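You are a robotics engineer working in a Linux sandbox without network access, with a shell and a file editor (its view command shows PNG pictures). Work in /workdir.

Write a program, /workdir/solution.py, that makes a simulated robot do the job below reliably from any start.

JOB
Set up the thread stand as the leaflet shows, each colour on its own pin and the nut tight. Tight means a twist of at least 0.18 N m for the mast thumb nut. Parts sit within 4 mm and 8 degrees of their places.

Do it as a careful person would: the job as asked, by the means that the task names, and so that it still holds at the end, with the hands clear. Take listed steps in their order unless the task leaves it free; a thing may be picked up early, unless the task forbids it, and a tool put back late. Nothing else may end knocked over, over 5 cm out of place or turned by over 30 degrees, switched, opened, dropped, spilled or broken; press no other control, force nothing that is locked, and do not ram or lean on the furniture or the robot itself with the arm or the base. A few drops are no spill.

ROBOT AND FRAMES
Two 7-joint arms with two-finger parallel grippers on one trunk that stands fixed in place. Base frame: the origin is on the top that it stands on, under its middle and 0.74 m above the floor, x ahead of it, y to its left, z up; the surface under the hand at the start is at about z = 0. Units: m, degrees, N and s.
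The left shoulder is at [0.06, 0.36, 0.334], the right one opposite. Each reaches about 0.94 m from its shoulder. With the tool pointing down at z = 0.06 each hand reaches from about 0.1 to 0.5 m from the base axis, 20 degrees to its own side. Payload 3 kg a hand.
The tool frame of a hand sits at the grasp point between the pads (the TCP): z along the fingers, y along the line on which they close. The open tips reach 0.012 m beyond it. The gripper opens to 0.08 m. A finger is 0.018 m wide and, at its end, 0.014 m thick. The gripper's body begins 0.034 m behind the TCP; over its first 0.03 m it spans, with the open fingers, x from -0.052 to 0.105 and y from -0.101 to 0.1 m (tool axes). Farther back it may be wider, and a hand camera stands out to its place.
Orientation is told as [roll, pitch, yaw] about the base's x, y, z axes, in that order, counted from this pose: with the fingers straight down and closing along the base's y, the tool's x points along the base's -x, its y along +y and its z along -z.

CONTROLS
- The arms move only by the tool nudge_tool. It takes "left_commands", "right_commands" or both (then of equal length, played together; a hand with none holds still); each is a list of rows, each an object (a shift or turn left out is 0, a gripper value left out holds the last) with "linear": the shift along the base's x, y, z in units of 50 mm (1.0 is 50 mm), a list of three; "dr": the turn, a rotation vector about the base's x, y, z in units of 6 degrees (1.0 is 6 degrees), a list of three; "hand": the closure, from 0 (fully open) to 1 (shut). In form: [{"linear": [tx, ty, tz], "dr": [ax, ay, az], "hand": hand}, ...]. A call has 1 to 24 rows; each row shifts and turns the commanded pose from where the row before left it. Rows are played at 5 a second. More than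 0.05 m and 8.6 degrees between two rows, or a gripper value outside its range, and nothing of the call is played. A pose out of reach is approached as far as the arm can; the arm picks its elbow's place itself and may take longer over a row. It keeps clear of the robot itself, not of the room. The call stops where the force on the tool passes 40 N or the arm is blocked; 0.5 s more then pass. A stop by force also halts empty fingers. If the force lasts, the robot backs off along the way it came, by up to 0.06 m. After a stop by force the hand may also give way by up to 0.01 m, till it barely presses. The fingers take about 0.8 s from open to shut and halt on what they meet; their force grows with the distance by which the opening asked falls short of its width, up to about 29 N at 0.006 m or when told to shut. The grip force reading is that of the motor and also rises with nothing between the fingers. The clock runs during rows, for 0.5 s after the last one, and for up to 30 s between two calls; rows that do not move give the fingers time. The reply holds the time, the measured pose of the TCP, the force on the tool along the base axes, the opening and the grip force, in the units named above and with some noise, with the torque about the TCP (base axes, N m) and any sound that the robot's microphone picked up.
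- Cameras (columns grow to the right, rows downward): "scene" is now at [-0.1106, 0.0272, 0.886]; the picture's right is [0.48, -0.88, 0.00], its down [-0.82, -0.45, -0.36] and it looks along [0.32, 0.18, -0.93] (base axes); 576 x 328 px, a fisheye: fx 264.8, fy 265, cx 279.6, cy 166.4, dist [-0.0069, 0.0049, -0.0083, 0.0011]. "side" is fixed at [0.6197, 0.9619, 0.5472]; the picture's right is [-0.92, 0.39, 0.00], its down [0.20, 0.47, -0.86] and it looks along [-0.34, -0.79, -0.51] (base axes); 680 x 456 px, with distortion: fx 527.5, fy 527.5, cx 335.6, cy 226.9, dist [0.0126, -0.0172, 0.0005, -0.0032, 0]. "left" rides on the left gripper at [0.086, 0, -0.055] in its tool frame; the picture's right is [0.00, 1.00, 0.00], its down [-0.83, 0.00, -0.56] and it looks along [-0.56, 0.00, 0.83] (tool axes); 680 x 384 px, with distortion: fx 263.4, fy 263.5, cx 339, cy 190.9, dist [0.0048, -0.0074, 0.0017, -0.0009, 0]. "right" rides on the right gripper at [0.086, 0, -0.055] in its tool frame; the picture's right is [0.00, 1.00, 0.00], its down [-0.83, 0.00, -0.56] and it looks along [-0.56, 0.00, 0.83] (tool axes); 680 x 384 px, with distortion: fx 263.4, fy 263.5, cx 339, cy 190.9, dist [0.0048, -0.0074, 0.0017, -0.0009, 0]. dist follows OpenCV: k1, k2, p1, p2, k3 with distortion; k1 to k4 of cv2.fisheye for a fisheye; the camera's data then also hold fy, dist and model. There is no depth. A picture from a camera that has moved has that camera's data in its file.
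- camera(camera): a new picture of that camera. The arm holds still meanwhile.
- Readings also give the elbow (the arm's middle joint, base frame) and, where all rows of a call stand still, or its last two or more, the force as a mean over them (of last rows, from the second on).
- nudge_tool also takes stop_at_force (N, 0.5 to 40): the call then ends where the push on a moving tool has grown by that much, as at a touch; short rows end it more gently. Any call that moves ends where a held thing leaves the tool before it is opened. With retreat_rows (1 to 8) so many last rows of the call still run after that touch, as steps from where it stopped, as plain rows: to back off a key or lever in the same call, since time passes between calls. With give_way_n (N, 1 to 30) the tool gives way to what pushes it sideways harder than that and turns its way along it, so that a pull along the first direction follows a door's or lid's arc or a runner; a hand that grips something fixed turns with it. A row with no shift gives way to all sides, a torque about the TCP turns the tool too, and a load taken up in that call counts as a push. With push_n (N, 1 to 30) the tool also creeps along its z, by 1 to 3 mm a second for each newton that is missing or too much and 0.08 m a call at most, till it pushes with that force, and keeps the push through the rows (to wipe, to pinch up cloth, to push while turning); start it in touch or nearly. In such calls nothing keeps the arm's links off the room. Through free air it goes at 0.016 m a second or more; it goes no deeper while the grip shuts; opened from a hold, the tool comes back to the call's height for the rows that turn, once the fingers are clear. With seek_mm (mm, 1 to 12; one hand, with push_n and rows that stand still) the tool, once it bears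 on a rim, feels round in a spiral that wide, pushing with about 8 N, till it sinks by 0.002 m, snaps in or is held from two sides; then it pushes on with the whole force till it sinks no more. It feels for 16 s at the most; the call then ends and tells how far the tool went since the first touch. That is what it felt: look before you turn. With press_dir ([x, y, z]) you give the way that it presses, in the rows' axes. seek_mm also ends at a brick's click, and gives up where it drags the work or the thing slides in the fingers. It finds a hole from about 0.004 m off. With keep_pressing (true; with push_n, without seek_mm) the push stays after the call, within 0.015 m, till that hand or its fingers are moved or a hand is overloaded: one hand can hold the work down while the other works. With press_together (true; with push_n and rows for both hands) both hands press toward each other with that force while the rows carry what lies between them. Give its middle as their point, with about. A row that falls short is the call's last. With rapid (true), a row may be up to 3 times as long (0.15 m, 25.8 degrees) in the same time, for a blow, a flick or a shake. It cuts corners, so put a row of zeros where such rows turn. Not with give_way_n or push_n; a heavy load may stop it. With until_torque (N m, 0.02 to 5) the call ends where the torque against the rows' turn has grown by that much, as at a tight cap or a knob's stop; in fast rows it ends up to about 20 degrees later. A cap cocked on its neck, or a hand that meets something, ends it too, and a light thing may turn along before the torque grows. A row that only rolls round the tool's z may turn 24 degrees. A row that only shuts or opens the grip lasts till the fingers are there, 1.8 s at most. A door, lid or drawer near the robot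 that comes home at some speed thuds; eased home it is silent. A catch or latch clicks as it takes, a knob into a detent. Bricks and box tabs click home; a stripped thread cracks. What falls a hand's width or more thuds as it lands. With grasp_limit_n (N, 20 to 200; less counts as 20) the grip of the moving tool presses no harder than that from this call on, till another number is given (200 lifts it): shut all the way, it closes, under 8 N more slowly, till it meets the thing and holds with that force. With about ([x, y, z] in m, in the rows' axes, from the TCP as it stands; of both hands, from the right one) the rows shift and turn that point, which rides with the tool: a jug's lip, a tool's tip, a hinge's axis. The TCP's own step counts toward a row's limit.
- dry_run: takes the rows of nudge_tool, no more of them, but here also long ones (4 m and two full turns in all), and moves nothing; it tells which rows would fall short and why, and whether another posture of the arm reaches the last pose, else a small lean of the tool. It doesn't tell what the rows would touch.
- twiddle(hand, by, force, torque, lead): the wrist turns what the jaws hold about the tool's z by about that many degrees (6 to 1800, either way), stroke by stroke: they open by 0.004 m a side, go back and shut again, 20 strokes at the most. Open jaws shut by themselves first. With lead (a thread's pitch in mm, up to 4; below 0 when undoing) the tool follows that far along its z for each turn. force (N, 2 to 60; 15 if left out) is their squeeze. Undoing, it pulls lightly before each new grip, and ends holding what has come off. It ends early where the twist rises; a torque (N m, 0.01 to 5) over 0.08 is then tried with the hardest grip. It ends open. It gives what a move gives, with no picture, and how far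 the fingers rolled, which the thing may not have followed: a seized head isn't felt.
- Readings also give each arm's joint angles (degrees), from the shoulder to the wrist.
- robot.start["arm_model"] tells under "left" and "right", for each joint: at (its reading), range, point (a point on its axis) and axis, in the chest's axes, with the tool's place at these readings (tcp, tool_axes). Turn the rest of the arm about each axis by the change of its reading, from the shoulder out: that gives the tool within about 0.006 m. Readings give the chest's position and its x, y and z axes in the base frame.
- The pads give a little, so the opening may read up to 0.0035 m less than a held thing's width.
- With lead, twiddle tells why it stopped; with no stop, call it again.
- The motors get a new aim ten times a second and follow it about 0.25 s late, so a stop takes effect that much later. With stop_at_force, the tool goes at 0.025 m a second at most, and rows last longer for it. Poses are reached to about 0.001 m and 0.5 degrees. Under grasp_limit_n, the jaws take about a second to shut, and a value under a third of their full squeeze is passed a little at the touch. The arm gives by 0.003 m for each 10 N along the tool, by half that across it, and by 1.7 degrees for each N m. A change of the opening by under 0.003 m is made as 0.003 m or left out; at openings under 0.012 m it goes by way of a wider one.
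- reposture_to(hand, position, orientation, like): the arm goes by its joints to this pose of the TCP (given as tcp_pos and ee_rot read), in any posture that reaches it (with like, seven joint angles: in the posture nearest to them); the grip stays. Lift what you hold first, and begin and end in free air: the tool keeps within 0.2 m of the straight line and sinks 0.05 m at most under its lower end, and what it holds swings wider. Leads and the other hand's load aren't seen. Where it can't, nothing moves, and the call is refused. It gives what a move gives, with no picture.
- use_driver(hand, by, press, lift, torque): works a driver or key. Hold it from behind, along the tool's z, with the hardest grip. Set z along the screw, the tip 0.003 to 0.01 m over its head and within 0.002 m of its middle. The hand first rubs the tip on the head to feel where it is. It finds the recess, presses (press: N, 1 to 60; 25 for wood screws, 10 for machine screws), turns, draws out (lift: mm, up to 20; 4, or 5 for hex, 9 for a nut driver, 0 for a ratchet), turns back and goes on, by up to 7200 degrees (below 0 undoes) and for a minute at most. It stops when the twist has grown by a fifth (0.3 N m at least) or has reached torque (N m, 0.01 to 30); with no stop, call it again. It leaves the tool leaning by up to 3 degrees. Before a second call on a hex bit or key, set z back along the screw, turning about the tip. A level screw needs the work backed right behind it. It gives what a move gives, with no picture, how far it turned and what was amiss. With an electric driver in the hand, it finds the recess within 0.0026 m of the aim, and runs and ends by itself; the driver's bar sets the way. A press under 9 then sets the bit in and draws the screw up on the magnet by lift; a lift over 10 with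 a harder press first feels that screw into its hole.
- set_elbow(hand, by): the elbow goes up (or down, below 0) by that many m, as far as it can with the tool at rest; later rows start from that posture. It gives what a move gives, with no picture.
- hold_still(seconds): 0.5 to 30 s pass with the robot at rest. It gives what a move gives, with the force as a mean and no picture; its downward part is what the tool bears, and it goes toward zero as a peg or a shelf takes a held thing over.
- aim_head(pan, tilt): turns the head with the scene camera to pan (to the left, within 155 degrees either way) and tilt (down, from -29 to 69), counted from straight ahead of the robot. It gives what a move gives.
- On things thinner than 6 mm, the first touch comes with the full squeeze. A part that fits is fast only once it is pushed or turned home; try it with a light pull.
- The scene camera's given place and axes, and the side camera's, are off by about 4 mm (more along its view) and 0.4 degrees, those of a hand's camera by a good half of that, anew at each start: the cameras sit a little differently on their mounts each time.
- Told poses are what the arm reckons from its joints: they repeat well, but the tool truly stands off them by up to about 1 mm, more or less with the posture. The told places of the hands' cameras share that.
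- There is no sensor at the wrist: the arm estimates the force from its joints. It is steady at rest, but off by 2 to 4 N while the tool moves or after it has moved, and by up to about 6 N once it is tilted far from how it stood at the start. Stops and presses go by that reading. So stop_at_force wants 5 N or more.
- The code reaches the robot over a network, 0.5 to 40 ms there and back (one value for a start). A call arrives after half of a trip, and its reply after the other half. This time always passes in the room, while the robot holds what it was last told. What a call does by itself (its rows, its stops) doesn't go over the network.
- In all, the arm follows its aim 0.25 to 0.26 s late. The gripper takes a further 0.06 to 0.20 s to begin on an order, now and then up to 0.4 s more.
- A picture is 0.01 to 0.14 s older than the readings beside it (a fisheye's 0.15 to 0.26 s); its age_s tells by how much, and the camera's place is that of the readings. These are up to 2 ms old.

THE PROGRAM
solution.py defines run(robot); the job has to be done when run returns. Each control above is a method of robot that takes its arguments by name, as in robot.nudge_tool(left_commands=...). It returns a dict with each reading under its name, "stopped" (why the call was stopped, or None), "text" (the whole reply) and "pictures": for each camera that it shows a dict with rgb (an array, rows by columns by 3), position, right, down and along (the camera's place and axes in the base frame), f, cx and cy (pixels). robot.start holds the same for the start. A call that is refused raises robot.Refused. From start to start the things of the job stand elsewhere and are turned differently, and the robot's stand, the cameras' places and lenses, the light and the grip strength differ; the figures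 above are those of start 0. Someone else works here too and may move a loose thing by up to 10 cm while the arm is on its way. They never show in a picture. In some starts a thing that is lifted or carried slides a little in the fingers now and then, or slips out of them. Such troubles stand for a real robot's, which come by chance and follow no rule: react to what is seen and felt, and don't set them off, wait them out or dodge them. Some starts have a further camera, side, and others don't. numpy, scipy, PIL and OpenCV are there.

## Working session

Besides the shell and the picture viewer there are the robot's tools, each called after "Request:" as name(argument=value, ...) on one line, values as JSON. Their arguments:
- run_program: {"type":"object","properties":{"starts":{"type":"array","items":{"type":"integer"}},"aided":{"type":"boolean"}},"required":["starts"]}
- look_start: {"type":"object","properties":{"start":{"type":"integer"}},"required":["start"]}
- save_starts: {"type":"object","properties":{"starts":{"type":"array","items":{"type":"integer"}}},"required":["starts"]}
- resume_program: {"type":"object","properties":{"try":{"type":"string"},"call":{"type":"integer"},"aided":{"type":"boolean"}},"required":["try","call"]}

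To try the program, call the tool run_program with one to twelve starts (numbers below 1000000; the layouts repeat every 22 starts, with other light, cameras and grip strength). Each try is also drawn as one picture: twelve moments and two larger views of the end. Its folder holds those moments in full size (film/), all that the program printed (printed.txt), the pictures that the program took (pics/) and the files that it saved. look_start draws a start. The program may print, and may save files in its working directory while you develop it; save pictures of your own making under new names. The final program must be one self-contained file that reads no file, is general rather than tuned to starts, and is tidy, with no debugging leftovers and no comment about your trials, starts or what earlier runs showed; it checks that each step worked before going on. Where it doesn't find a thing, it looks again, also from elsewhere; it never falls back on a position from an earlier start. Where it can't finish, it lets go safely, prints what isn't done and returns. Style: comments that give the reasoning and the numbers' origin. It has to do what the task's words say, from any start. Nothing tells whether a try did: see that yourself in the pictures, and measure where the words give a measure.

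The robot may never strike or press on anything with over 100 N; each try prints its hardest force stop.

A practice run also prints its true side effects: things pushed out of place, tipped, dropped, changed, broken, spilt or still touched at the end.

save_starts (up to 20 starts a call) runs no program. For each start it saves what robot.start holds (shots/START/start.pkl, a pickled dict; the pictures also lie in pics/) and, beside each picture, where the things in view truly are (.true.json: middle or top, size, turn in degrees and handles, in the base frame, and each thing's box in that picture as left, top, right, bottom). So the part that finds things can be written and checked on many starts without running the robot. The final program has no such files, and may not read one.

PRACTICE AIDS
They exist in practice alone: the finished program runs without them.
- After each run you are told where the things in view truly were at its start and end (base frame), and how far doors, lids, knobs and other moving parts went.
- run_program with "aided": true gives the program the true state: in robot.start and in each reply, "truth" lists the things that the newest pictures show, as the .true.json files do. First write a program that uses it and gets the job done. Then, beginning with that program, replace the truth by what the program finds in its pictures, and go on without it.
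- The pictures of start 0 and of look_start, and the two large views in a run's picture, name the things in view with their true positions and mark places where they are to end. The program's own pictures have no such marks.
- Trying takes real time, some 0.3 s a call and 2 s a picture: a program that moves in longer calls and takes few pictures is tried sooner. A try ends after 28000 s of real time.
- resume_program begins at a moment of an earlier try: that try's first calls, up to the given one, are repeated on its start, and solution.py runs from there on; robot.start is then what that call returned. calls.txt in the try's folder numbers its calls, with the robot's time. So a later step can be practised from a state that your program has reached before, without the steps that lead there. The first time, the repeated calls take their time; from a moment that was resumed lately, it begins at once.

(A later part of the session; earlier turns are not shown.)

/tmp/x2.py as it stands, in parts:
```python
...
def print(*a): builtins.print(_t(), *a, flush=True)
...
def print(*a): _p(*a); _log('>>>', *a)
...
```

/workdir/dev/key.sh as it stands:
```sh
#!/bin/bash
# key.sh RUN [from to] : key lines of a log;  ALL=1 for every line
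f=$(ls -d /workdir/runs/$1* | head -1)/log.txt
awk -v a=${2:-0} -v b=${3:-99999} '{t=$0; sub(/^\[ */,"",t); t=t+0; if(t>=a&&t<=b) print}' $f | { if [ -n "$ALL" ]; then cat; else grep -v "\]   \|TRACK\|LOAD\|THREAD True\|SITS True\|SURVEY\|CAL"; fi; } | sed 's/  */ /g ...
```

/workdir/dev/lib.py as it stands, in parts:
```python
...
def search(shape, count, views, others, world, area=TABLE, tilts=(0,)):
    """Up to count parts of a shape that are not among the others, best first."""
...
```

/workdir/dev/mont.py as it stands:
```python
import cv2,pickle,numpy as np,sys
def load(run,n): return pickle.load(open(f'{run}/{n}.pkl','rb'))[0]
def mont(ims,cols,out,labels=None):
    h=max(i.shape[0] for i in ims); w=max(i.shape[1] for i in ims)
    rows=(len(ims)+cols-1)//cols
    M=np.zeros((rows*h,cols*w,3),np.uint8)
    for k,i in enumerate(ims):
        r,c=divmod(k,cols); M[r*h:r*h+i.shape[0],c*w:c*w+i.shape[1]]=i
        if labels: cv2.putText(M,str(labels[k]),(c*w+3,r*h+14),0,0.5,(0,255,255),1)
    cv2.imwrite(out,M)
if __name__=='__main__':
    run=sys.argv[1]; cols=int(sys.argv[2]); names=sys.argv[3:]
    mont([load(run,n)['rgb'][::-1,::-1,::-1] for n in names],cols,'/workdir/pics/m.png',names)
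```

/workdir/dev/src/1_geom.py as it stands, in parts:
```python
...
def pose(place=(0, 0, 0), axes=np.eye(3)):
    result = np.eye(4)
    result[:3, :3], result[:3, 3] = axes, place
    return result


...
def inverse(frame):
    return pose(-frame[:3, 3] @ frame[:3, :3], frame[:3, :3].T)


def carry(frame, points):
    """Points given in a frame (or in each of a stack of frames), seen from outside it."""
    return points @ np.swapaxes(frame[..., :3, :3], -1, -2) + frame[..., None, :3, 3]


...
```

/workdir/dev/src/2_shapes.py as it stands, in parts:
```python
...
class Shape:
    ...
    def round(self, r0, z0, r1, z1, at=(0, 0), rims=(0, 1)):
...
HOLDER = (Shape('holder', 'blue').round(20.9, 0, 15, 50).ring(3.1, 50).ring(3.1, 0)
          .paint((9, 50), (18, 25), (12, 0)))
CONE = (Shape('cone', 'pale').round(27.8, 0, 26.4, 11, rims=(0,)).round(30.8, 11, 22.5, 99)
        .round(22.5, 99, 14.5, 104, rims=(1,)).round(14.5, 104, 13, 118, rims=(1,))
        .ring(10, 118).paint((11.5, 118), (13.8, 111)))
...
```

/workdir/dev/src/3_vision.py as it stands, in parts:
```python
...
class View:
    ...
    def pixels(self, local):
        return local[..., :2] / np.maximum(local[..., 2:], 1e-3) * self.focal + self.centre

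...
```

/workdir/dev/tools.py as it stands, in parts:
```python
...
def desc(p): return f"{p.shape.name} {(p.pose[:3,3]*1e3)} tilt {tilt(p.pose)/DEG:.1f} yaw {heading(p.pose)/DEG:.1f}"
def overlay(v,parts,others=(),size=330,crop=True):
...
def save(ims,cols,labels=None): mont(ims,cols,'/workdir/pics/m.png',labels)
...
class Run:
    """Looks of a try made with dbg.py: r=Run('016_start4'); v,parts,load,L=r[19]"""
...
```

```bash
cd /workdir/dev; export OMP_NUM_THREADS=1; ALL=1 W=170 ./key.sh 038_start165 928 943 | grep nudge; cat > /tmp/b.py <<'EOF'
from tools import *
r=Run('038_start165')
ims=[];lab=[]
for n in (53,76,87,95,97,100,102,103,105,108,113,121):
    v,parts,load,l=r[n]
    cand=[p for p in parts if p.shape in (HOLDER,CONE) and np.linalg.norm(p.pose[:2,3]-[.354,-.063])<.01 and p is not load and p.pose[2,3]<.03]
    c=v.pixels(carry(inverse(v.pose),np.array([[.354,-.063,.07]])))[0]
    print(n,c,[desc(p) for p in cand])
    if not cand or not(0<c[0]<680 and 0<c[1]<420): continue
    ims.append(overlay(v,cand[:1] if len(cand)==1 else [p for p in cand if p.shape is CONE],[p for p in parts if p not in cand],size=450));lab.append(str(n))
save(ims,4,lab)
EOF
PYTHONPATH=$PYTHONPATH:. python3 /tmp/b.py
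```

```text
[ 928.5 162 c460 p95] nudge r 4.0s [353.9 -63.1 195.8] [ 0.2 0.1 71.3] F[-0.1 -1.2 -0.4] gap 47.6 stop_at_force=7 
[ 930.3 163 c462 p96] nudge r 1.8s [354.4 -63.3 186.2] [ 0.2 0.1 71.3] F[-0.4 -0.4 -0.4] gap 47.6 stop_at_force=7 
[ 932.0 163 c463 p96] nudge r 1.7s [354.1 -63.5 178.4] [ 0.2 0.1 71.3] F[-0.1 -0.9 -0.6] gap 47.6 stop_at_force=7 
[ 937.0 163 c464 p96] nudge r 5.0s [354.2 -62.8 118.4] [ 0.2 0.1 71.3] F[-1. 0.1 0.5] gap 47.6 stop_at_force=7 
[ 938.1 163 c465 p96] nudge r 1.1s [354.9 -64.4 115.9] [ 0.2 0. 71.2] F[-0.4 -0.8 -1.3] gap 47.6 stop_at_force=7 
[ 939.4 163 c466 p96] nudge r 1.3s [354.3 -64. 115.9] [ 0.5 -0.1 71.2] F[-0.4 -1.4 0. ] gap 59.6 
[ 942.3 163 c467 p96] nudge r 2.9s [354.2 -64.3 166.9] [ 0.5 -0.1 71.2] F[-0.5 0.1 -0.3] gap 59.6 stop_at_force=12 
53 [340.9 224.4] ['holder [354.1 -62.9  24.7] tilt 0.1 yaw 90.6']
76 [252.5 123.1] ['holder [354.  -62.7  25.3] tilt 0.1 yaw 90.7']
87 [150.7 137.9] ['holder [354.8 -63.3  24.4] tilt 0.3 yaw 90.8']
95 [305.1 127.7] ['holder [354.7 -63.1  24.8] tilt 0.2 yaw 90.7']
97 [339.4 170.5] ['cone [353.9 -63.2  24.8] tilt 0.1 yaw 90.8', 'holder [353.9 -63.2  24.8] tilt 0.1 yaw 90.8']
100 [299.3 103.4] ['cone [353.5 -63.9  25.1] tilt 0.1 yaw 91.3', 'holder [353.5 -63.9  25.1] tilt 0.1 yaw 91.3']
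102 [339.  101.2] ['cone [353.4 -64.2  25.1] tilt 0.1 yaw 91.3', 'holder [353.4 -64.2  25.1] tilt 0.1 yaw 91.3']
103 [339.9 105.4] ['cone [353.5 -64.2  25.2] tilt 0.1 yaw 91.3', 'holder [353.5 -64.2  25.2] tilt 0.1 yaw 91.3']
105 [955.4 398.2] ['cone [353.4 -64.5  25.5] tilt 0.1 yaw 91.3', 'holder [353.4 -64.5  25.5] tilt 0.1 yaw 91.3']
108 [340.   63.7] ['cone [353.9 -63.4  25. ] tilt 0.2 yaw 91.2', 'holder [353.9 -63.4  25. ] tilt 0.2 yaw 91.2']
113 [449.7 181.1] ['cone [353.7 -63.1  25. ] tilt 0.1 yaw 91.1', 'holder [353.7 -63.1  25. ] tilt 0.1 yaw 91.1']
121 [280.7 171.4] ['cone [353.9 -63.6  24.5] tilt 0.1 yaw 91.2', 'holder [353.9 -63.6  24.5] tilt 0.1 yaw 91.2']
```

View /workdir/pics/m.png

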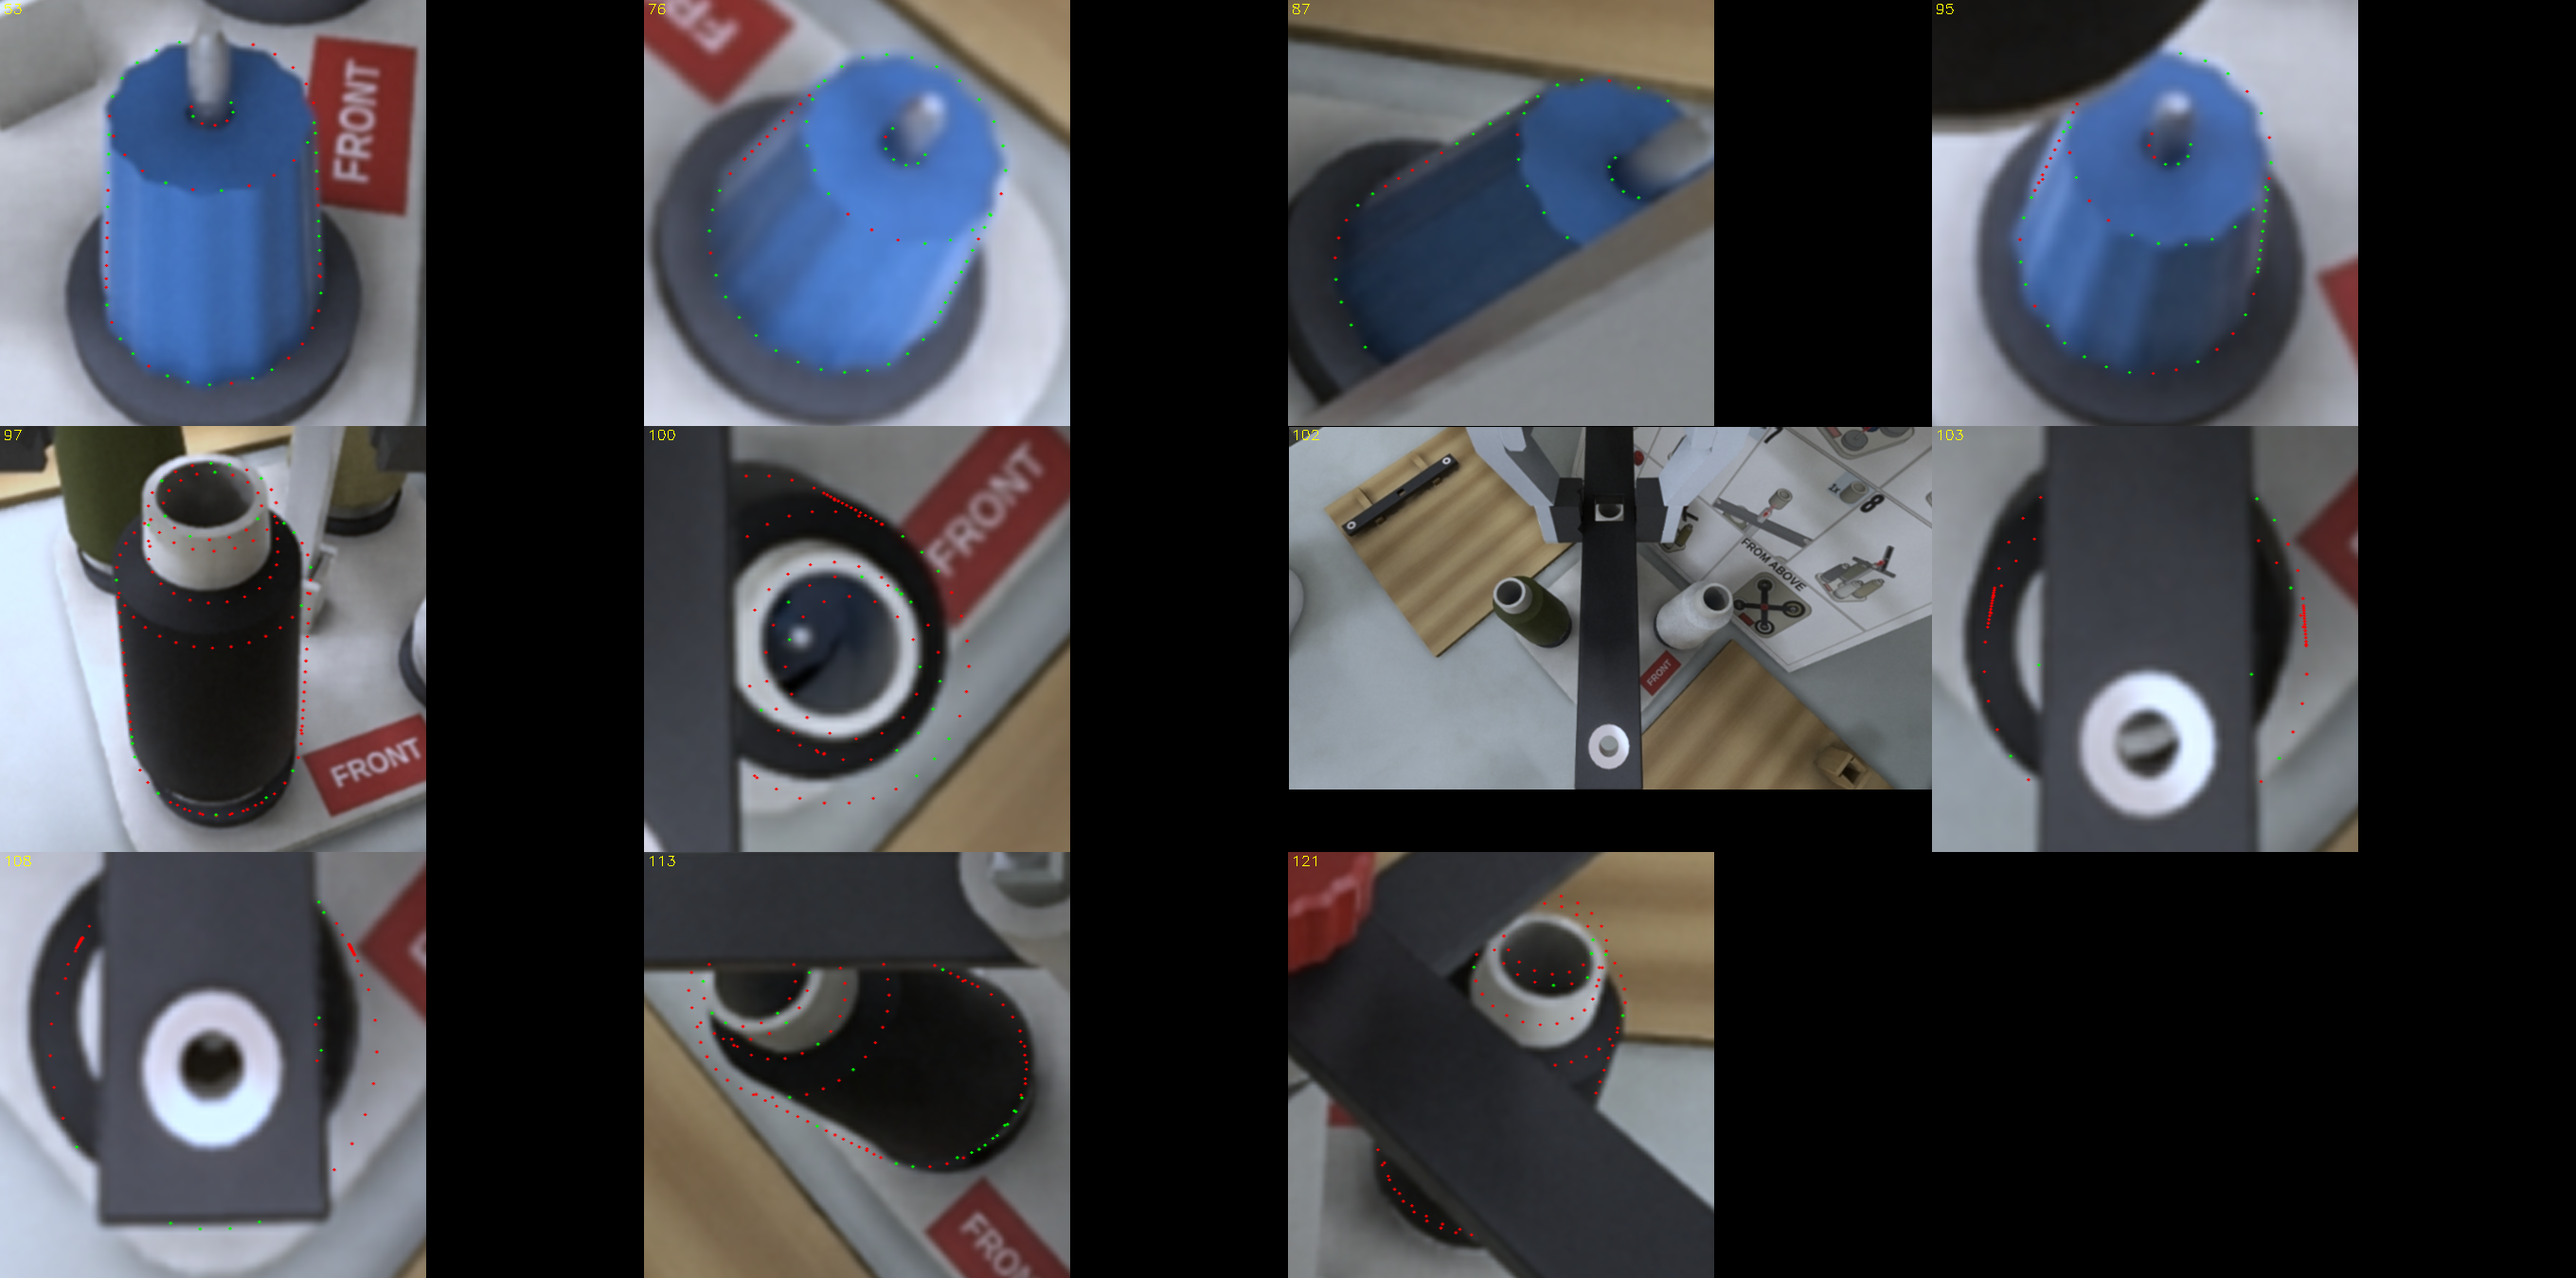

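```bash
cd /workdir; cat > /tmp/c.py <<'EOF'
import glob,re,numpy as np,collections
D=collections.defaultdict(list)
for f in sorted(glob.glob('runs/03[0-9]*/log.txt')):
    for l in open(f):
        m=re.search(r'SITS (\w+) \[([^\]]*)\] ([a-z ]+) \[.*s([0-9.]+) off \[([^\]]*)\]',l)
        if m:
            o=np.array(m[5].split(),float);D[m[3]].append((*o,float(m[4]),m[1]=='True'))
            if m[1]=='True' and (np.linalg.norm(o)>2.8): print(f.split('/')[1],l.strip()[:160])
for k,v in D.items():
    v=np.array(v);t=v[v[:,4]>0];print(k,len(v),len(t),'mean',t[:,:3].mean(0).round(1),'sd',t[:,:3].std(0).round(1))
EOF
python3 /tmp/c.py; sed -n 1,75p dev/src/3_vision.py
```

```text
030_start72 [ 470.2   83 c239 p51] SITS True [51] holder [414.7  53.4  24.4] tilt 0.2 yaw -0.9 s0.76 off [0.1 0.4 2.9] ERR [-1.4 -0.5  0.4] tt 0 ty -150.0
030_start76 [ 600.6  261 c317 p75] SITS True [75] mast [267.5 -53.5  15.2] tilt 0.7 yaw -45.2 s0.72 off [ 0.4 -0.3  3.6] ERR [0.9 0.2 1.2] tt 0 ty -45.0
030_start76 [1030.4  322 c569 p124] SITS True [124] spacer [265.7 -52.7 194.6] tilt 2.2 yaw -41.5 s0.93 off [1.1 1.6 2.1]
030_start91 [ 914.0  131 c474 p95] SITS True [95] spacer [355.1 -51.4 196.6] tilt 0.3 yaw 46.6 s0.98 off [ 2.8 -0.2  0.5]
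031_start86 [ 567.0   92 c305 p67] SITS True [67] holder [401.8 206.1  25.2] tilt 0.2 yaw -1.2 s0.75 off [-0.6  0.6  3. ] ERR [-0.3  0.1  1.2] tt 0 ty 20.0
031_start87 [ 992.8  160 c521 p103] SITS True [103] guide arm [358.6 -49.1 193.4] tilt 1.1 yaw 136.0 s0.92 off [ 1.5 -0.2 -2.9] ERR [ 3.6 -4.1  3.5] tt 0 ty -45.0
032_start104 [ 719.4  127 c388 p85] SITS True [85] mast [ 356.8 -149.2   14.8] tilt 0.1 yaw 45.1 s0.87 off [ 0.2 -1.2 -3.1] ERR [1.5 0.7 0.8] tt 0 ty -45.0
035_start120 [ 601.5  132 c327 p75] SITS True [75] mast [265.7 -56.2  13.8] tilt 0.2 yaw -45.4 s0.75 off [0.2 0.9 3.5]
036_start150 [ 654.3  120 c354 p73] SITS True [73] mast [289.2 -46.8  13.6] tilt 0.1 yaw 42.6 s0.89 off [ 1.1 -0.2  2.6]
038_start163 [ 644.1  111 c321 p68] SITS True [68] holder [426.7  90.   24.5] tilt 0.3 yaw -1.2 s0.77 off [-0.   0.1  2.9]
038_start165 [ 942.3  163 c468 p97] SITS True [97] cone [353.5 -63.9  25.1] tilt 0.1 yaw 91.3 s0.74 off [-1.4  1.5 -3.3]
pad 166 166 mean [ 0.  -0.1 -0.7] sd [0.3 0.3 0.3]
holder 156 156 mean [0.  0.1 0.6] sd [0.5 0.5 0.7]
mast 42 38 mean [ 0.  -0.1  0.1] sd [0.6 0.4 1.8]
cone 152 152 mean [ 0.2  0.  -0.1] sd [0.5 0.6 0.5]
guide arm 75 74 mean [-0.1  0.   0. ] sd [0.6 0.4 1.1]
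spacer 38 38 mean [ 0.2 -0.   0.3] sd [0.7 0.4 0.6]
nut 34 34 mean [0.1 0.2 0.1] sd [0.6 0.5 0.6]
# -------------------------------------------------------------------- vision

BINS = 8  # directions of an edge that the search tells apart


class Camera:
    """A hand camera. It sits a few mm off its told place; that offset is fitted on the base."""

    def __init__(self):
        self.offset = np.zeros(6)
        self.maps, self.gains = None, None


class View:
    """A picture from a hand camera, freed of its distortion."""

    def __init__(self, picture, camera, tool, gap):
        self.camera, self.tool = camera, tool
        self.focal = np.array([picture['f'], picture.get('fy', picture['f'])])
        self.centre = np.array([picture['cx'], picture['cy']])
        self.size = np.array(picture['rgb'].shape[1::-1])
        if camera.maps is None:
            lens = np.array([[self.focal[0], 0, self.centre[0]], [0, self.focal[1], self.centre[1]], [0, 0, 1]])
            model = cv2.fisheye if 'fisheye' in picture.get('model', '') else cv2
            camera.maps = model.initUndistortRectifyMap(
                lens, np.array(picture.get('dist', [0.0] * 5)), np.eye(3), lens,
                tuple(map(int, self.size)), cv2.CV_32FC1)
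        flat = cv2.remap(picture['rgb'].astype(np.float32), *camera.maps, cv2.INTER_CUBIC,
                         borderMode=cv2.BORDER_REPLICATE)
        if camera.gains is None:  # the first picture is mostly grey table: that gives the colour cast
            colours = flat[::4, ::4].reshape(-1, 3)
            low, high = np.percentile(colours.sum(axis=1), (50, 90))
            grey = np.median(colours[(colours.sum(axis=1) >= low) & (colours.sum(axis=1) <= high)], axis=0)
            camera.gains = grey.mean() / grey
        self.image = np.maximum(cv2.GaussianBlur(flat, (0, 0), 0.6), 0) * camera.gains
        self.grain = np.median(np.linalg.norm(self.image[::3, 1:] - self.image[::3, :-1], axis=2))
        self.light = np.percentile(self.image[::4, ::4].mean(axis=2), 80)  # about the table's level
        axes = turn(turn_of(np.c_[picture['right'], picture['down'], picture['along']]))
        self.told = pose(picture['position'], axes)
        self.screens = placed(finger_solids(gap), tool)  # what rides with the camera and blocks its view
        self.layers = None

    @property
    def pose(self):
        return self.told @ pose(self.camera.offset[:3], turn(self.camera.offset[3:]))

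    def clear_step(self, colours):
        """The change of colour over one pixel that is surely an edge, not grain or shading."""
        return 1 + 1.5 * self.grain + 0.025 * np.linalg.norm(colours, axis=-1)

    def pixels(self, local):
        return local[..., :2] / np.maximum(local[..., 2:], 1e-3) * self.focal + self.centre

    def inside(self, pixels):
        return ((pixels > 6) & (pixels < self.size - 7)).all(axis=-1)

    def sees(self, points, solids):
        frame = self.pose
        seen = self.inside(self.pixels(carry(inverse(frame), points)))
        if seen.any():
            seen[seen] = ~hidden(points[seen], frame[:3, 3], np.r_[solids, self.screens])
        return seen

    def colours(self, points):
        pixels = np.round(self.pixels(carry(inverse(self.pose), points))).astype(int)
        return self.image[pixels[:, 1], pixels[:, 0]]

    def outline(self, part):
        """The part's edges that it does not hide itself: their points, and normals in the picture."""
        frame = self.pose
        eye = carry(inverse(part.pose), frame[None, :3, 3])[0]
        points, tangents = part.shape.edges(eye)
        shown = ~hidden(points, eye, np.array(part.shape.solids))
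        to_camera = inverse(frame) @ part.pose
        local, ahead = carry(to_camera, points[shown]), tangents[shown] @ to_camera[:3, :3].T
```

```bash
cd /workdir; sed -n 150,250p dev/src/3_vision.py; grep -n "CONE = \|HOLDER = " -A6 dev/src/2_shapes.py
```

```text
    if part.shape.colour:
        spots = carry(part.pose, part.shape.spots)
        spots = spots[~hidden(spots, view.pose[:3, 3], part.solids())]
        if len(spots):
            scores = ramp(read(spots, BINS + COLOURS.index(part.shape.colour), moves), 0.2, 0.7)
    likely = scores > 0.5
    if likely.any():
        points, normals = view.outline(part)
        bins = np.round(np.arctan2(normals[:, 1], normals[:, 0]) / np.pi * BINS).astype(int) % BINS
        every = 1 + len(points) // 90
        scores[likely] *= read(points[::every], bins[::every, None], moves[likely])
    return shifts, scores * likely


def matches(part, view, reach, solids):
    """Seen edge points of the part, their normals, offsets to the picture's edges, and clearness."""
    points, normals = view.outline(part)
    seen = view.sees(points, solids)
    points, normals = points[seen], normals[seen]
    if len(points) == 0:
        return points, normals, np.zeros(0), np.zeros(0), 0.0
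    pixels = view.pixels(carry(inverse(view.pose), points))
    return (points, normals, *view.find_edges(pixels, normals, reach), seen.mean())


def in_the_way(part, view, others):
    """The solids of those other parts that may hide some of this one."""
    eye = view.pose[:3, 3]

    def cone_of(thing):
        line = thing.middle - eye
        size = np.hypot(thing.shape.radius, thing.shape.height / 2) * 1.2
        return unit(line), np.arcsin(min(1, size / np.linalg.norm(line)))

    line, width = cone_of(part)
    cones = [(other, *cone_of(other)) for other in others if other is not part]
    return solids_of([other for other, to, wide in cones if angle_between(line, to) < width + wide])


def fit(part, views, others, spread, reaches=(4, 3, 2, 2), prior=None, camera=None):
    """Move the part (and a camera's offset, if one is given) till its edges lie on the pictures'.

    spread holds how far the part may stray from the prior pose: three shifts
    and three turns, in the base's axes or, after a matrix, in that one's.
    """
    prior = part.pose.copy() if prior is None else prior
    axes = np.kron(np.eye(2), spread[0] if len(spread) == 2 else np.eye(3))
    stiff = np.zeros((13, 13))
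    stiff[:6, :6] = axes / np.array(spread[1] if len(spread) == 2 else spread) ** 2 @ axes.T
    stiff[6:12, 6:12] = np.diag(1 / np.repeat([3 * MM, 0.3 * DEG], 3) ** 2)  # the told error of a mount
    # Round edges make a part seem up to 0.3 mm larger or smaller; that must not pass for a change of distance.
    stiff[12, 12] = (max(part.shape.radius, part.shape.height / 2) / (0.3 * MM)) ** 2
    screens = [in_the_way(part, view, others) for view in views]
    for reach in reaches:
        rows, errors, weights = [np.zeros((0, 13))], [np.zeros(0)], [np.zeros(0)]
        for view, solids in zip(views, screens):
            points, normals, offsets, clear, _ = matches(part, view, reach, solids)
            frame = view.pose
            local = carry(inverse(frame), points)
            pull = normals * view.focal / local[:, 2:]
            pull = np.c_[pull, -(pull * local[:, :2]).sum(axis=1) / local[:, 2]]  # pixels for each m
            outer = pull @ frame[:3, :3].T
            mount = -np.c_[pull, np.cross(local, pull)] * (view.camera is camera)
            swell = (outer * (points - part.middle)).sum(axis=1)
            rows.append(np.c_[outer, np.cross(points - part.pose[:3, 3], outer), mount, swell])
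            errors.append(offsets)
            # Errors of about 0.3 px are shared along an edge: a view counts as 25 points at most.
            weights.append(clear / 0.3 ** 2 / max(1, clear.sum() / 25))
        rows, errors, weights = map(np.concatenate, (rows, errors, weights))
        strayed = np.r_[part.pose[:3, 3] - prior[:3, 3], turn_of(part.pose[:3, :3] @ prior[:3, :3].T),
                        camera.offset if camera else np.zeros(6), 0]
        step = np.zeros(13)
        for scale in reach * np.array([0.6, 0.35, 0.25, 0.2, 0.2]):
            robust = rows.T * (weights / (1 + ((errors - rows @ step) / scale) ** 2))
            step = np.linalg.solve(robust @ rows + stiff, robust @ errors - stiff @ strayed)
        part.pose = pose(part.pose[:3, 3] + step[:3], turn(step[3:6]) @ part.pose[:3, :3])
        if camera:
            camera.offset = camera.offset + step[6:12]


def support(part, views, others, slack=0.8):
    """The share of the part's visible edges that the pictures confirm within slack pixels,
    lowered where its colour is wrong; and how much of it they show, in whole views."""
    scores, shares, tints = [], [], []
    for view in views:
        solids = in_the_way(part, view, others)
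        _, _, offsets, clear, share = matches(part, view, 2, solids)
        if share < 0.15:
            continue
        scores.append(np.mean(clear * ramp(abs(offsets), 1.5 * slack, 0.5 * slack)))
        shares.append(share)
        if part.shape.colour:
            spots = carry(part.pose, part.shape.spots)
            spots = spots[view.sees(spots, np.r_[solids, part.solids()])]
            tints.extend(likeness(view.colours(spots), part.shape.colour, view.light))
    if not scores:
        return 0.0, 0.0
    return np.average(scores, weights=shares) * (ramp(np.mean(tints), 0.1, 0.6) if tints else 1), sum(shares)


142:HOLDER = (Shape('holder', 'blue').round(20.9, 0, 15, 50).ring(3.1, 50).ring(3.1, 0)
143-          .paint((9, 50), (18, 25), (12, 0)))
144:CONE = (Shape('cone', 'pale').round(27.8, 0, 26.4, 11, rims=(0,)).round(30.8, 11, 22.5, 99)
145-        .round(22.5, 99, 14.5, 104, rims=(1,)).round(14.5, 104, 13, 118, rims=(1,))
146-        .ring(10, 118).paint((11.5, 118), (13.8, 111)))
147-SPACER = (Shape('spacer', 'pale').round(12, 0, 12, 18).ring(7.4, 18).ring(7.4, 0)
148-          .paint((9.7, 18), (12, 9), (9.7, 0)))
149-NUT = (Shape('nut', 'red').round(7.8, 0, 7.8, 6, rims=(0,)).round(12.5, 6, 12.5, 16.6, rims=(0,))
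150-       .ring(11.7, 17.1).ring(3.1, 17.1).ring(3.1, 0).paint((8, 17.1), (12.5, 11), (10, 6)))
```

```bash
cd /workdir/dev; ALL=1 W=175 ./key.sh 038_start167 1000 1180 | grep -v "look\|repos" | cut -c1-175 | head -75
```

```text
[1004.7 162 c496 p98] nudge l 5.1s [320.4 458.6 103.4] [-0.1 10. 0.1] F[0.2 1.9 1. ] gap 31.0 stop_at_force=7 
[1010.2 162 c497 p98] nudge l 5.5s [320.3 459.8 47.5] [ 0. 10. 0.2] F[ 0. 0.6 -0.5] gap 31.0 stop_at_force=7 
[1012.9 162 c499 p99] nudge l 2.7s [320.2 459.7 25.5] [ 0. 10. -0.3] F[-0.1 1.1 -1.2] gap 31.0 stop_at_force=7 
[1014.2 162 c500 p99] nudge l 1.3s [320.2 459.7 25.5] [ 0. 10. -0.3] F[-0.3 1.2 -1.1] gap 19.8 
[1020.6 162 c501 p99] nudge l 6.4s [319.6 458.9 161.4] [-0.1 10. -0.4] F[ 1.9 0.2 -2.4] gap 19.8 stop_at_force=20 
[1020.6 162 c501 p99] TOOK guide arm [320.1 458.9 152.3] tilt 0.1 yaw -0.1 s0.74 gap 19.8 lean 10
[1025.7 162 c504 p99] hold_ l 1.7s [418.9 227.7 249.1] [ 4.6 9.7 -27.4] F[ 0.7 2. -1.6] gap 0.0 seconds=1.2 
[1028.0 162 c505 p99] nudge l 2.3s [420.2 226.4 250.1] [ 4.6 9.7 -27.4] F[ 0.2 3.6 -2.2] gap 31.0 
[1028.0 162 c505 p99] >>> Once more: the guide arm has slipped out of the fingers.
[1029.6 162 c506 p99] nudge l 1.6s [419.9 226.9 249.4] [ 4.6 9.8 -27.4] F[ 0.6 3.5 -1.7] gap 79.9 
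[1041.1 167 c516 p102] PLAN left guide arm [419.7 247.5 8.8] tilt 0.0 yaw 151.4 s0.80 -> lower guide arm cost 4.2
[1047.4 167 c517 p102] nudge l 6.3s [378.9 298.3 194.1] [ -0.1 -0.1 -59.9] F[-0.5 1. 0.5] gap 30.6 
[1054.2 167 c520 p103] nudge l 5.1s [419.9 247.4 99.7] [ -0.1 0. -28.7] F[-0.9 1.4 0.9] gap 30.6 stop_at_force=7 
[1059.1 167 c521 p103] nudge l 4.9s [420. 247.6 41.4] [ 0. 0. -28.7] F[0.5 2.3 1.4] gap 30.6 stop_at_force=7 
[1060.3 167 c522 p103] nudge l 1.2s [420.1 247.6 39.7] [ 0. 0. -28.7] F[0.5 2.5 1.8] gap 30.6 stop_at_force=7 
[1062.6 167 c524 p104] nudge l 2.3s [419.7 247.5 22.9] [ 0. 0. -28.7] F[0.2 2.2 1.5] gap 30.6 stop_at_force=7 
[1064.0 167 c525 p104] nudge l 1.4s [419.6 247.5 22.9] [ 0. 0. -28.7] F[0.3 2.1 1.5] gap 19.4 
[1065.6 167 c526 p104] nudge l 1.6s [419.8 247.6 53.9] [ 0. -0.1 -28.7] F[-1.6 2.3 -2.1] gap 0.0 stop_at_force=20 stopped in row 2 (left hand): the held thing left the tool; t
[1067.3 167 c527 p104] hold_ l 1.7s [419.8 247.6 53.9] [ -0.1 0. -28.7] F[-0.9 2.6 -1.9] gap 0.0 seconds=1.2 
[1068.9 167 c528 p104] nudge l 1.6s [419.8 247.6 53.8] [ -0.1 0. -28.7] F[-1. 2.7 -2. ] gap 31.0 
[1068.9 167 c528 p104] >>> Once more: the guide arm has slipped out of the fingers.
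[1070.6 167 c529 p104] nudge l 1.7s [419.8 247.6 53.8] [ -0.1 0. -28.7] F[-1.1 2.6 -1.9] gap 79.9 
[1072.5 167 c530 p104] nudge l 1.9s [419.8 247.9 159.1] [ -0.1 0. -28.7] F[ 0.1 0.1 -0.7] gap 79.9 
[1086.7 172 c541 p107] PLAN left guide arm [418.8 245.5 8.8] tilt 0.0 yaw 150.5 s0.79 -> lower guide arm cost 4.8
[1092.8 172 c542 p107] nudge l 6.1s [378.8 318.4 194. ] [ 0. -0.1 -60.1] F[-0.7 0.6 -0.2] gap 30.6 
[1099.6 172 c545 p108] nudge l 5.1s [419. 245.3 102.6] [ 0. 0.2 -29.6] F[-0.4 1.7 2.3] gap 30.6 stop_at_force=7 
[1104.6 172 c546 p108] nudge l 5.0s [419. 245. 42.5] [ 0.1 0.2 -29.6] F[0.3 3.4 0.3] gap 30.6 stop_at_force=7 
[1105.7 172 c547 p108] nudge l 1.1s [419. 246.4 39. ] [ -0.4 -0.1 -29.1] F[ 0.2 2.4 -0.5] gap 30.6 stop_at_force=7 
[1108.0 172 c549 p109] nudge l 2.3s [418.9 245.7 23.5] [ 0.1 -0.1 -29.9] F[0.5 2.9 0.4] gap 30.6 stop_at_force=7 
[1109.3 172 c550 p109] nudge l 1.3s [418.9 245.7 23.5] [ 0.1 -0.1 -29.9] F[0.7 2.9 0.4] gap 19.4 
[1115.7 172 c551 p109] nudge l 6.4s [418.8 244.9 160. ] [ 0. -0.1 -29.9] F[-0.7 0.4 -1.8] gap 19.4 stop_at_force=20 
[1115.7 172 c551 p109] TOOK guide arm [418.8 244.9 145.8] tilt 0.1 yaw 150.4 s0.88 gap 19.4 lean 0
[1117.0 172 c552 p109] nudge l 1.3s [418.6 245.2 174.3] [ 0. -0.1 -30. ] F[-0.7 1.3 -2.2] gap 19.4 
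[1121.3 172 c555 p109] hold_ l 1.8s [397.8 90.6 285.5] [ 1.5 -3.9 -55.4] F[-0.1 1.9 -1.7] gap 0.0 seconds=1.2 
[1122.8 172 c556 p109] nudge l 1.5s [397.8 90.6 285.5] [ 1.5 -3.9 -55.4] F[-0.1 1.9 -1.8] gap 31.0 
[1122.8 172 c556 p109] >>> Once more: the guide arm has slipped out of the fingers.
[1124.4 172 c557 p109] nudge l 1.6s [397.8 90.6 285.5] [ 1.5 -3.9 -55.4] F[ 0. 1.9 -1.7] gap 79.9 
[1140.8 250 c570 p112] PLAN left guide arm [435.5 -85. 90.3] tilt 61.6 yaw 1.3 s0.59 -> lower guide arm cost 4.6
[1172.8 250 c571 p112] nudge l 32.0s [357.6 161.2 193.5] [ -0.1 0.1 -60.1] F[ 1. -0.2 -0.6] gap 31.3 
[1178.0 252 c575 p113] >>> Once more: a guide arm is not where it was.
```

```bash
cd /workdir/dev; ALL=1 W=175 ./key.sh 038_start166 1115 1142 | grep -v "look\|repos" | cut -c1-175 | head -40; echo;  ALL=1 W=175 ./key.sh 038_start159 645 775 | grep "LOAD\|TRACK\|THREAD\|TOOK" | cut -c1-175 | head -50
```

```text
[1117.3 182 c544 p110] nudge l 6.3s [315.8 429.9 161.7] [-0.1 19.9 -2.8] F[-1.7 -1.5 -1.3] gap 19.6 stop_at_force=20 
[1117.3 182 c544 p110] TOOK guide arm [315.9 429.9 150. ] tilt 0.0 yaw 177.4 s0.87 gap 19.6 lean 20
[1124.2 182 c548 p110] nudge l 2.5s [394.5 30. 270.8] [ -0.2 19.8 -135.9] F[-0.5 0.2 -1.3] gap 19.5 stop_at_force=7 
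[1124.2 182 c549 p111] LOAD 111 0.90 hold [-1.3 -0.3 13.2] [-0. -0.3 0.1] moved [ 0.7 -0.3 1.9] 
[1128.4 182 c550 p111] nudge l 4.2s [337.7 86.1 270.5] [ -0.2 19.8 -135.4] F[-0.1 -2.2 -2. ] gap 19.5 stop_at_force=7 
[1128.4 182 c551 p112] LOAD 112 0.92 hold [-1.2 -0.1 13.4] [ 0. -0. 0.1] moved [ 0.6 -0.1 2. ] 
[1128.4 182 c551 p112] TRACK [111, 112] base [366.2 58. 0.2] tilt 0.1 yaw -0.5 s0.90 | mast [366.3 59. 14.9] tilt 0.1 yaw 44.5 s0.90
[1131.0 182 c552 p112] nudge l 2.6s [365.4 58. 270.3] [ -0.2 19.8 -135.4] F[-0.9 -2.9 -0.8] gap 18.9 stop_at_force=7 
[1132.1 182 c553 p112] nudge l 1.1s [365.4 58.2 271.3] [ -0.2 19.8 -135.9] F[ 0.3 -1.6 -2. ] gap 18.9 stop_at_force=7 
[1133.8 182 c554 p112] nudge l 1.7s [365.7 59.2 260.2] [ 0.3 20. -135.7] F[-0.6 -0.8 -1.8] gap 18.9 stop_at_force=7 
[1133.8 182 c555 p113] LOAD 113 0.71 hold [-1.3 -0.5 10.1] [-0.1 -3. 0.4] moved [ 1.4 -0.5 -1.2] 
[1133.8 182 c555 p113] TRACK [111, 112, 113] base [366.2 58. 0.2] tilt 0.1 yaw -0.5 s0.90 | mast [366.4 59. 14.9] tilt 0.1 yaw 44.5 s0.90
[1135.1 182 c556 p113] nudge l 1.3s [365.6 57.4 260. ] [ -0.1 23.1 -135. ] F[ 0.2 -1.4 -0.7] gap 18.9 stop_at_force=7 
[1136.2 182 c557 p113] nudge l 1.1s [366.3 58.5 257. ] [ 0.1 22.6 -135.4] F[-0.2 -1.7 -2.5] gap 18.9 stop_at_force=7 
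[1136.2 182 c558 p114] LOAD 114 0.89 hold [-1.5 -0.1 16.1] [-0. 0. 0.2] moved [-0. -0.1 4.7] 
[1136.2 182 c558 p114] TRACK [111, 112, 114] base [366.2 58. 0.2] tilt 0.1 yaw -0.5 s0.90 | mast [366.4 59.1 14.9] tilt 0.1 yaw 44.5 s0.90
[1137.5 182 c559 p114] nudge l 1.3s [365.2 58.1 263.6] [ 0. 19.9 -135.5] F[ 0.8 -1.5 -2.5] gap 18.9 stop_at_force=7 
[1138.6 182 c560 p114] nudge l 1.1s [365.7 59.2 262.5] [ 0. 19.9 -135.5] F[ 0.6 -2.2 -2.5] gap 18.9 stop_at_force=7 
[1138.6 182 c561 p115] LOAD 115 0.73 hold [-1.2 -0.3 11. ] [-0.1 -2.7 0.3] moved [ 1. -0.3 -0.3] 
[1138.6 182 c561 p115] TRACK [111, 112, 115] base [366.2 58. 0.2] tilt 0.1 yaw -0.5 s0.90 | mast [366.4 59. 14.9] tilt 0.1 yaw 44.5 s0.90
[1139.8 182 c562 p115] nudge l 1.2s [365.7 57.4 262.9] [ -0.1 22.4 -135.5] F[ 0.2 -1.8 -0.3] gap 18.9 stop_at_force=7 
[1141.0 182 c563 p115] nudge l 1.2s [365.8 58.2 257.7] [ -0.1 22.4 -135.5] F[-0.4 -2.2 -0.8] gap 18.9 stop_at_force=7 
[1141.0 183 c564 p116] LOAD 116 0.91 hold [-1.7 -0.1 16.1] [-0. -0. 0.1] moved [ 0.1 -0. 4.8] 
[1141.0 183 c564 p116] TRACK [111, 112, 116] base [366.2 58. 0.2] tilt 0.1 yaw -0.5 s0.90 | mast [366.4 59. 14.9] tilt 0.1 yaw 44.5 s0.90
[1141.0 183 c564 p116] >>> Once more: the upper guide arm does not come to rest over its seat.

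[ 648.2 129 c329 p71] TOOK mast [ 483.2 -242.6 70.4] tilt 0.1 yaw -0.0 s0.74 gap 10.1 lean 0
[ 654.7 129 c334 p72] LOAD 72 0.76 hold [ 6.2 1.8 187.3] [-0.5 -2.1 -0.3] moved [-0.6 -0.2 -4.4] 
[ 654.7 129 c334 p72] TRACK [72] base [356.4 52.4 -2.6] tilt 0.2 yaw 0.2 s0.73 | 
[ 666.6 129 c339 p73] LOAD 73 0.74 hold [ 6.1 2.2 187.4] [-0.4 -2. 0.2] moved [-0.4 -0.7 -4.3] 
[ 666.6 129 c339 p73] TRACK [72, 73] base [356.1 51.6 -2.6] tilt 0.3 yaw 0.2 s0.73 | 
[ 672.8 129 c343 p73] THREAD False height 39.0 entry 32
[ 675.0 129 c346 p74] LOAD 74 0.89 hold [ 2.1 1.8 189.8] [-0.4 -0.5 -0.1] moved [ 0.5 -0.6 -1.9] 
[ 675.0 129 c346 p74] TRACK [72, 74] base [356.3 51.5 -2.8] tilt 0.3 yaw 0.3 s0.73 | 
[ 677.3 129 c349 p75] LOAD 75 0.76 hold [ 6.4 2.1 187.1] [-0.6 -1.6 -0.1] moved [ 1.2 -0.2 -4.5] 
[ 677.3 129 c349 p75] TRACK [72, 75] base [356.4 51.6 -2.9] tilt 0.3 yaw 0.2 s0.73 | 
[ 679.6 129 c352 p76] LOAD 76 0.74 hold [ 6.3 2.1 186.8] [-0.5 -1.6 -0. ] moved [ 1. -0.5 -4.8] 
[ 679.6 129 c352 p76] TRACK [72, 76] base [356.5 51.9 -2.8] tilt 0.2 yaw 0.3 s0.73 | 
[ 689.3 129 c358 p76] THREAD False height 21.2 entry 32
[ 692.2 129 c361 p77] LOAD 77 0.74 hold [ 6.6 2.2 187.2] [-0.6 -1.4 0.1] moved [ 1.9 -0.2 -4.4] 
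[ 692.2 129 c361 p77] TRACK [72, 77] base [356.4 51.6 -2.8] tilt 0.2 yaw 0.4 s0.73 | 
[ 698.4 129 c365 p77] THREAD False height 39.4 entry 32
[ 700.6 129 c368 p78] LOAD 78 0.72 hold [ 6.5 2.1 187.3] [-0.6 -0.7 0.1] moved [ 4.3 -0.2 -4.4] 
[ 700.6 130 c368 p78] TRACK [72, 78] base [356.3 51.4 -2.9] tilt 0.3 yaw 0.2 s0.73 | 
[ 710.2 130 c374 p78] THREAD False height 23.2 entry 32
[ 713.0 130 c377 p79] LOAD 79 0.76 hold [ 6. 2. 187.8] [-0.4 0.1 -0. ] moved [ 6.3 -0.8 -4. ] 
[ 713.0 130 c377 p79] TRACK [72, 79] base [356.4 51.7 -2.9] tilt 0.3 yaw 0.3 s0.73 | 
[ 722.5 130 c383 p79] THREAD False height 21.8 entry 32
[ 725.4 130 c386 p80] LOAD 80 0.93 hold [ 0.8 1.4 192.9] [-0.4 2. -0.2] moved [ 7.5 -0. 1. ] 
[ 725.4 130 c386 p80] TRACK [72, 80] base [356.5 51.7 -3.1] tilt 0.3 yaw 0.3 s0.73 | 
[ 727.8 130 c389 p81] LOAD 81 0.91 hold [ 0.4 1.5 193.2] [-0.4 2.3 -0.4] moved [ 8. -0.3 1.3] 
[ 727.8 130 c389 p81] TRACK [72, 81] base [356.4 51.7 -3.2] tilt 0.4 yaw 0.2 s0.73 | 
[ 732.7 130 c392 p81] THREAD False height 33.7 entry 32
[ 735.2 130 c395 p82] LOAD 82 0.83 hold [ -2.1 1.4 194.8] [-0.3 2.9 0.5] moved [ 7.8 -0.3 2.9] 
[ 735.2 130 c395 p82] TRACK [72, 82] base [356.5 51.7 -3.3] tilt 0.4 yaw 0.2 s0.73 | 
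[ 737.5 130 c398 p83] LOAD 83 0.79 hold [ 2.8 1.6 190. ] [-0.4 2. -0.4] moved [ 9.3 -0.1 -1.9] 
[ 737.5 130 c398 p83] TRACK [72, 83] base [356.3 51.7 -3.4] tilt 0.3 yaw 0.2 s0.73 | 
[ 740.0 130 c401 p84] LOAD 84 0.88 hold [ -2.2 1.2 194.7] [-0.3 2.9 -0.6] moved [ 7.5 -0.2 2.8] 
[ 740.0 130 c401 p84] TRACK [72, 84] base [356.4 51.9 -3.2] tilt 0.3 yaw 0.3 s0.73 | 
[ 742.3 130 c404 p85] LOAD 85 0.83 hold [ -2.4 1.3 194.8] [-0.3 3. 0.4] moved [ 7.6 -0.3 2.9] 
[ 742.3 130 c404 p85] TRACK [72, 85] base [356.7 51.8 -3.4] tilt 0.3 yaw 0.3 s0.73 | 
[ 747.4 130 c407 p85] THREAD False height 32.0 entry 32
[ 753.5 130 c412 p86] LOAD 86 0.93 hold [ -0.3 1.3 193.4] [-0.3 2.4 -0.7] moved [ 7.8 -0.4 1.5] 
[ 753.5 130 c412 p86] TRACK [86] base [356.7 52.4 -2.9] tilt 0.1 yaw 0.4 s0.73 | 
[ 765.0 130 c417 p87] LOAD 87 0.85 hold [ 0.3 1.2 193.2] [-0.4 2.5 -0.4] moved [8.6 0.1 1.3] 
[ 765.0 130 c417 p87] TRACK [86, 87] base [356.4 51.6 -3.1] tilt 0.3 yaw 0.3 s0.73 | 
[ 771.4 130 c420 p87] THREAD True height 1.4 entry 32
```

```bash
cd /workdir; grep -n "def best_fit" -A22 dev/src/4_search.py; grep -n "^LEVEL\|^SURE\|^FOUND\|^SAG\|SURE, \|FOUND, " dev/src/*.py | head; cat > /tmp/c.py <<'EOF'
import glob,re,numpy as np,collections
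np.set_printoptions(precision=1,suppress=True,linewidth=150)
S=collections.defaultdict(list);slips=[];took=collections.Counter();slides=collections.defaultdict(list)
for f in sorted(glob.glob('runs/03[0-9]*/log.txt')):
    cur=None;t0=0;mv=None;lastgap=None
    for l in open(f):
        t=float(l[1:].split()[0]) if l.startswith('[') else 0
        m=re.search(r'TOOK ([a-z ]+) \[\s*\S+\s+\S+\s+(\S+)\s*\].*gap (\S+) lean (\S+)',l)
        if m:
            if cur and mv is not None: slides[cur].append(mv)
            cur=m[1];t0=t;took[cur]+=1;mv=None;info=(m[3],m[4]);hz=None
        m=re.search(r'LOAD \d+ (\S+) hold \[([^\]]*)\].*moved \[([^\]]*)\]',l)
        if m:
            S[cur].append(float(m[1]));mv=float(m[3].split()[2]);hz=m[2]
        if 'slipped' in l:
            m=re.search(r'the ([a-z ]+) has slipped',l);slips.append((f.split('/')[1],m[1],round(t-t0) if m[1]==cur and t-t0<60 else 'lift',info if m[1]==cur else '',hz if m[1]==cur else ''))
for k,v in S.items(): print(k,took[k],'scores',np.percentile(v,[5,25,50,75,95])*100,'slides>2.5',np.array([x for x in slides[k] if abs(x)>2.5]))
for s in slips: print(*s)
EOF
python3 /tmp/c.py
```

```text
76:def best_fit(part, views, others, trials, reaches=(4, 3, 2, 2), slack=1.0, enough=2.0):
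77-    """Fit from each (start pose, spread, bonus) and keep the best; returns its support."""
78-    best = None
79-    for start, spread, bonus in trials:
80-        part.pose = start
81-        fit(part, views, others, spread, reaches)
82-        score, shown = support(part, views, others, slack)
83-        if best is None or score + bonus > best[0]:
84-            best = score + bonus, part.pose, score, shown
85-        if score > enough:
86-            break
87-    _, part.pose, part.score, shown = best
88-    return part.score, shown
89-
90-
91-def on_level(part, level, eye):
92-    """The part's pose, moved along the line of sight till it rests on that level."""
93-    sight = part.middle - eye
94-    return shifted(part.pose, sight / sight[2] * (level - lowest(part)))
95-
96-
97-def settle(part, views, others, world):
98-    """Fit a part that rests somewhere. A picture tells little about its distance, and a flat part's
dev/src/4_search.py:6:SAG = MM  # the arms reckon everything about this much too high
dev/src/4_search.py:10:LEVEL = [0.02, 0.02, MM, 0.3 * DEG, 0.3 * DEG, 10 * DEG]
dev/src/4_search.py:12:FOUND, SURE = 0.52, 0.65  # a part's support is 0.6 to 0.95; clutter reaches 0.3, rarely 0.5
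pad 169 scores [77.5 84.  89.  92.5 97. ] slides>2.5 [3.  5.2]
holder 156 scores [66.8 71.  75.  79.  85. ] slides>2.5 [4.8 5.5 3.7 5.7 6.4 5.7]
mast 39 scores [74.  82.  87.  92.  95.6] slides>2.5 [ 2.8 -2.6 -3.3  2.6]
cone 157 scores [62.2 77.  83.  87.  91.8] slides>2.5 [5.5 6.  4.7 5.1 3.5 5.6 3.7 4.2]
guide arm 79 scores [76. 84. 89. 92. 96.] slides>2.5 [3.2 4.6]
spacer 38 scores [75.6 82.  88.  92.  97. ] slides>2.5 [-3.3]
nut 64 scores [70.6 76.  79.  82.  88. ] slides>2.5 []
030_start75 pad lift  
030_start77 cone 3 ('46.9', '0') None
030_start77 cone 44 ('46.9', '0') None
030_start91 cone 44 ('47.1', '0') -0.4 -0.5 98.2
030_start91 nut 6 ('25.0', '131') None
031_start81 holder lift  
031_start81 cone lift ('47.8', '45') -0.7 -0.8 95.4
031_start85 cone 50 ('47.9', '0')  0.2  0.3 91.7
031_start86 holder 44 ('34.5', '0')  0.2 -0.5 42.6
031_start87 cone 5 ('46.6', '0') None
032_start104 pad 6 ('46.8', '10') None
032_start104 holder 42 ('35.9', '10')  0.6  0.7 38.3
032_start106 pad 22 ('46.8', '10') -0.8 -0.4 15.7
032_start98 cone 7 ('47.6', '20') None
035_start120 cone 5 ('47.1', '0') None
037_start133 mast 30 ('10.5', '10')  18.7  -1.9 187.3
038_start157 spacer lift  
038_start157 nut 13 ('16.7', '82') None
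038_start158 pad 5 ('47.5', '0') None
038_start158 cone 6 ('26.9', '10') None
038_start158 nut 7 ('25.2', '0') None
038_start159 nut lift  
038_start167 holder 55 ('35.6', '0')  0.6  0.4 36. 
038_start167 guide arm 7 ('19.8', '10') None
038_start167 guide arm 48 ('19.8', '10') None
038_start167 guide arm 7 ('19.4', '0') None
```

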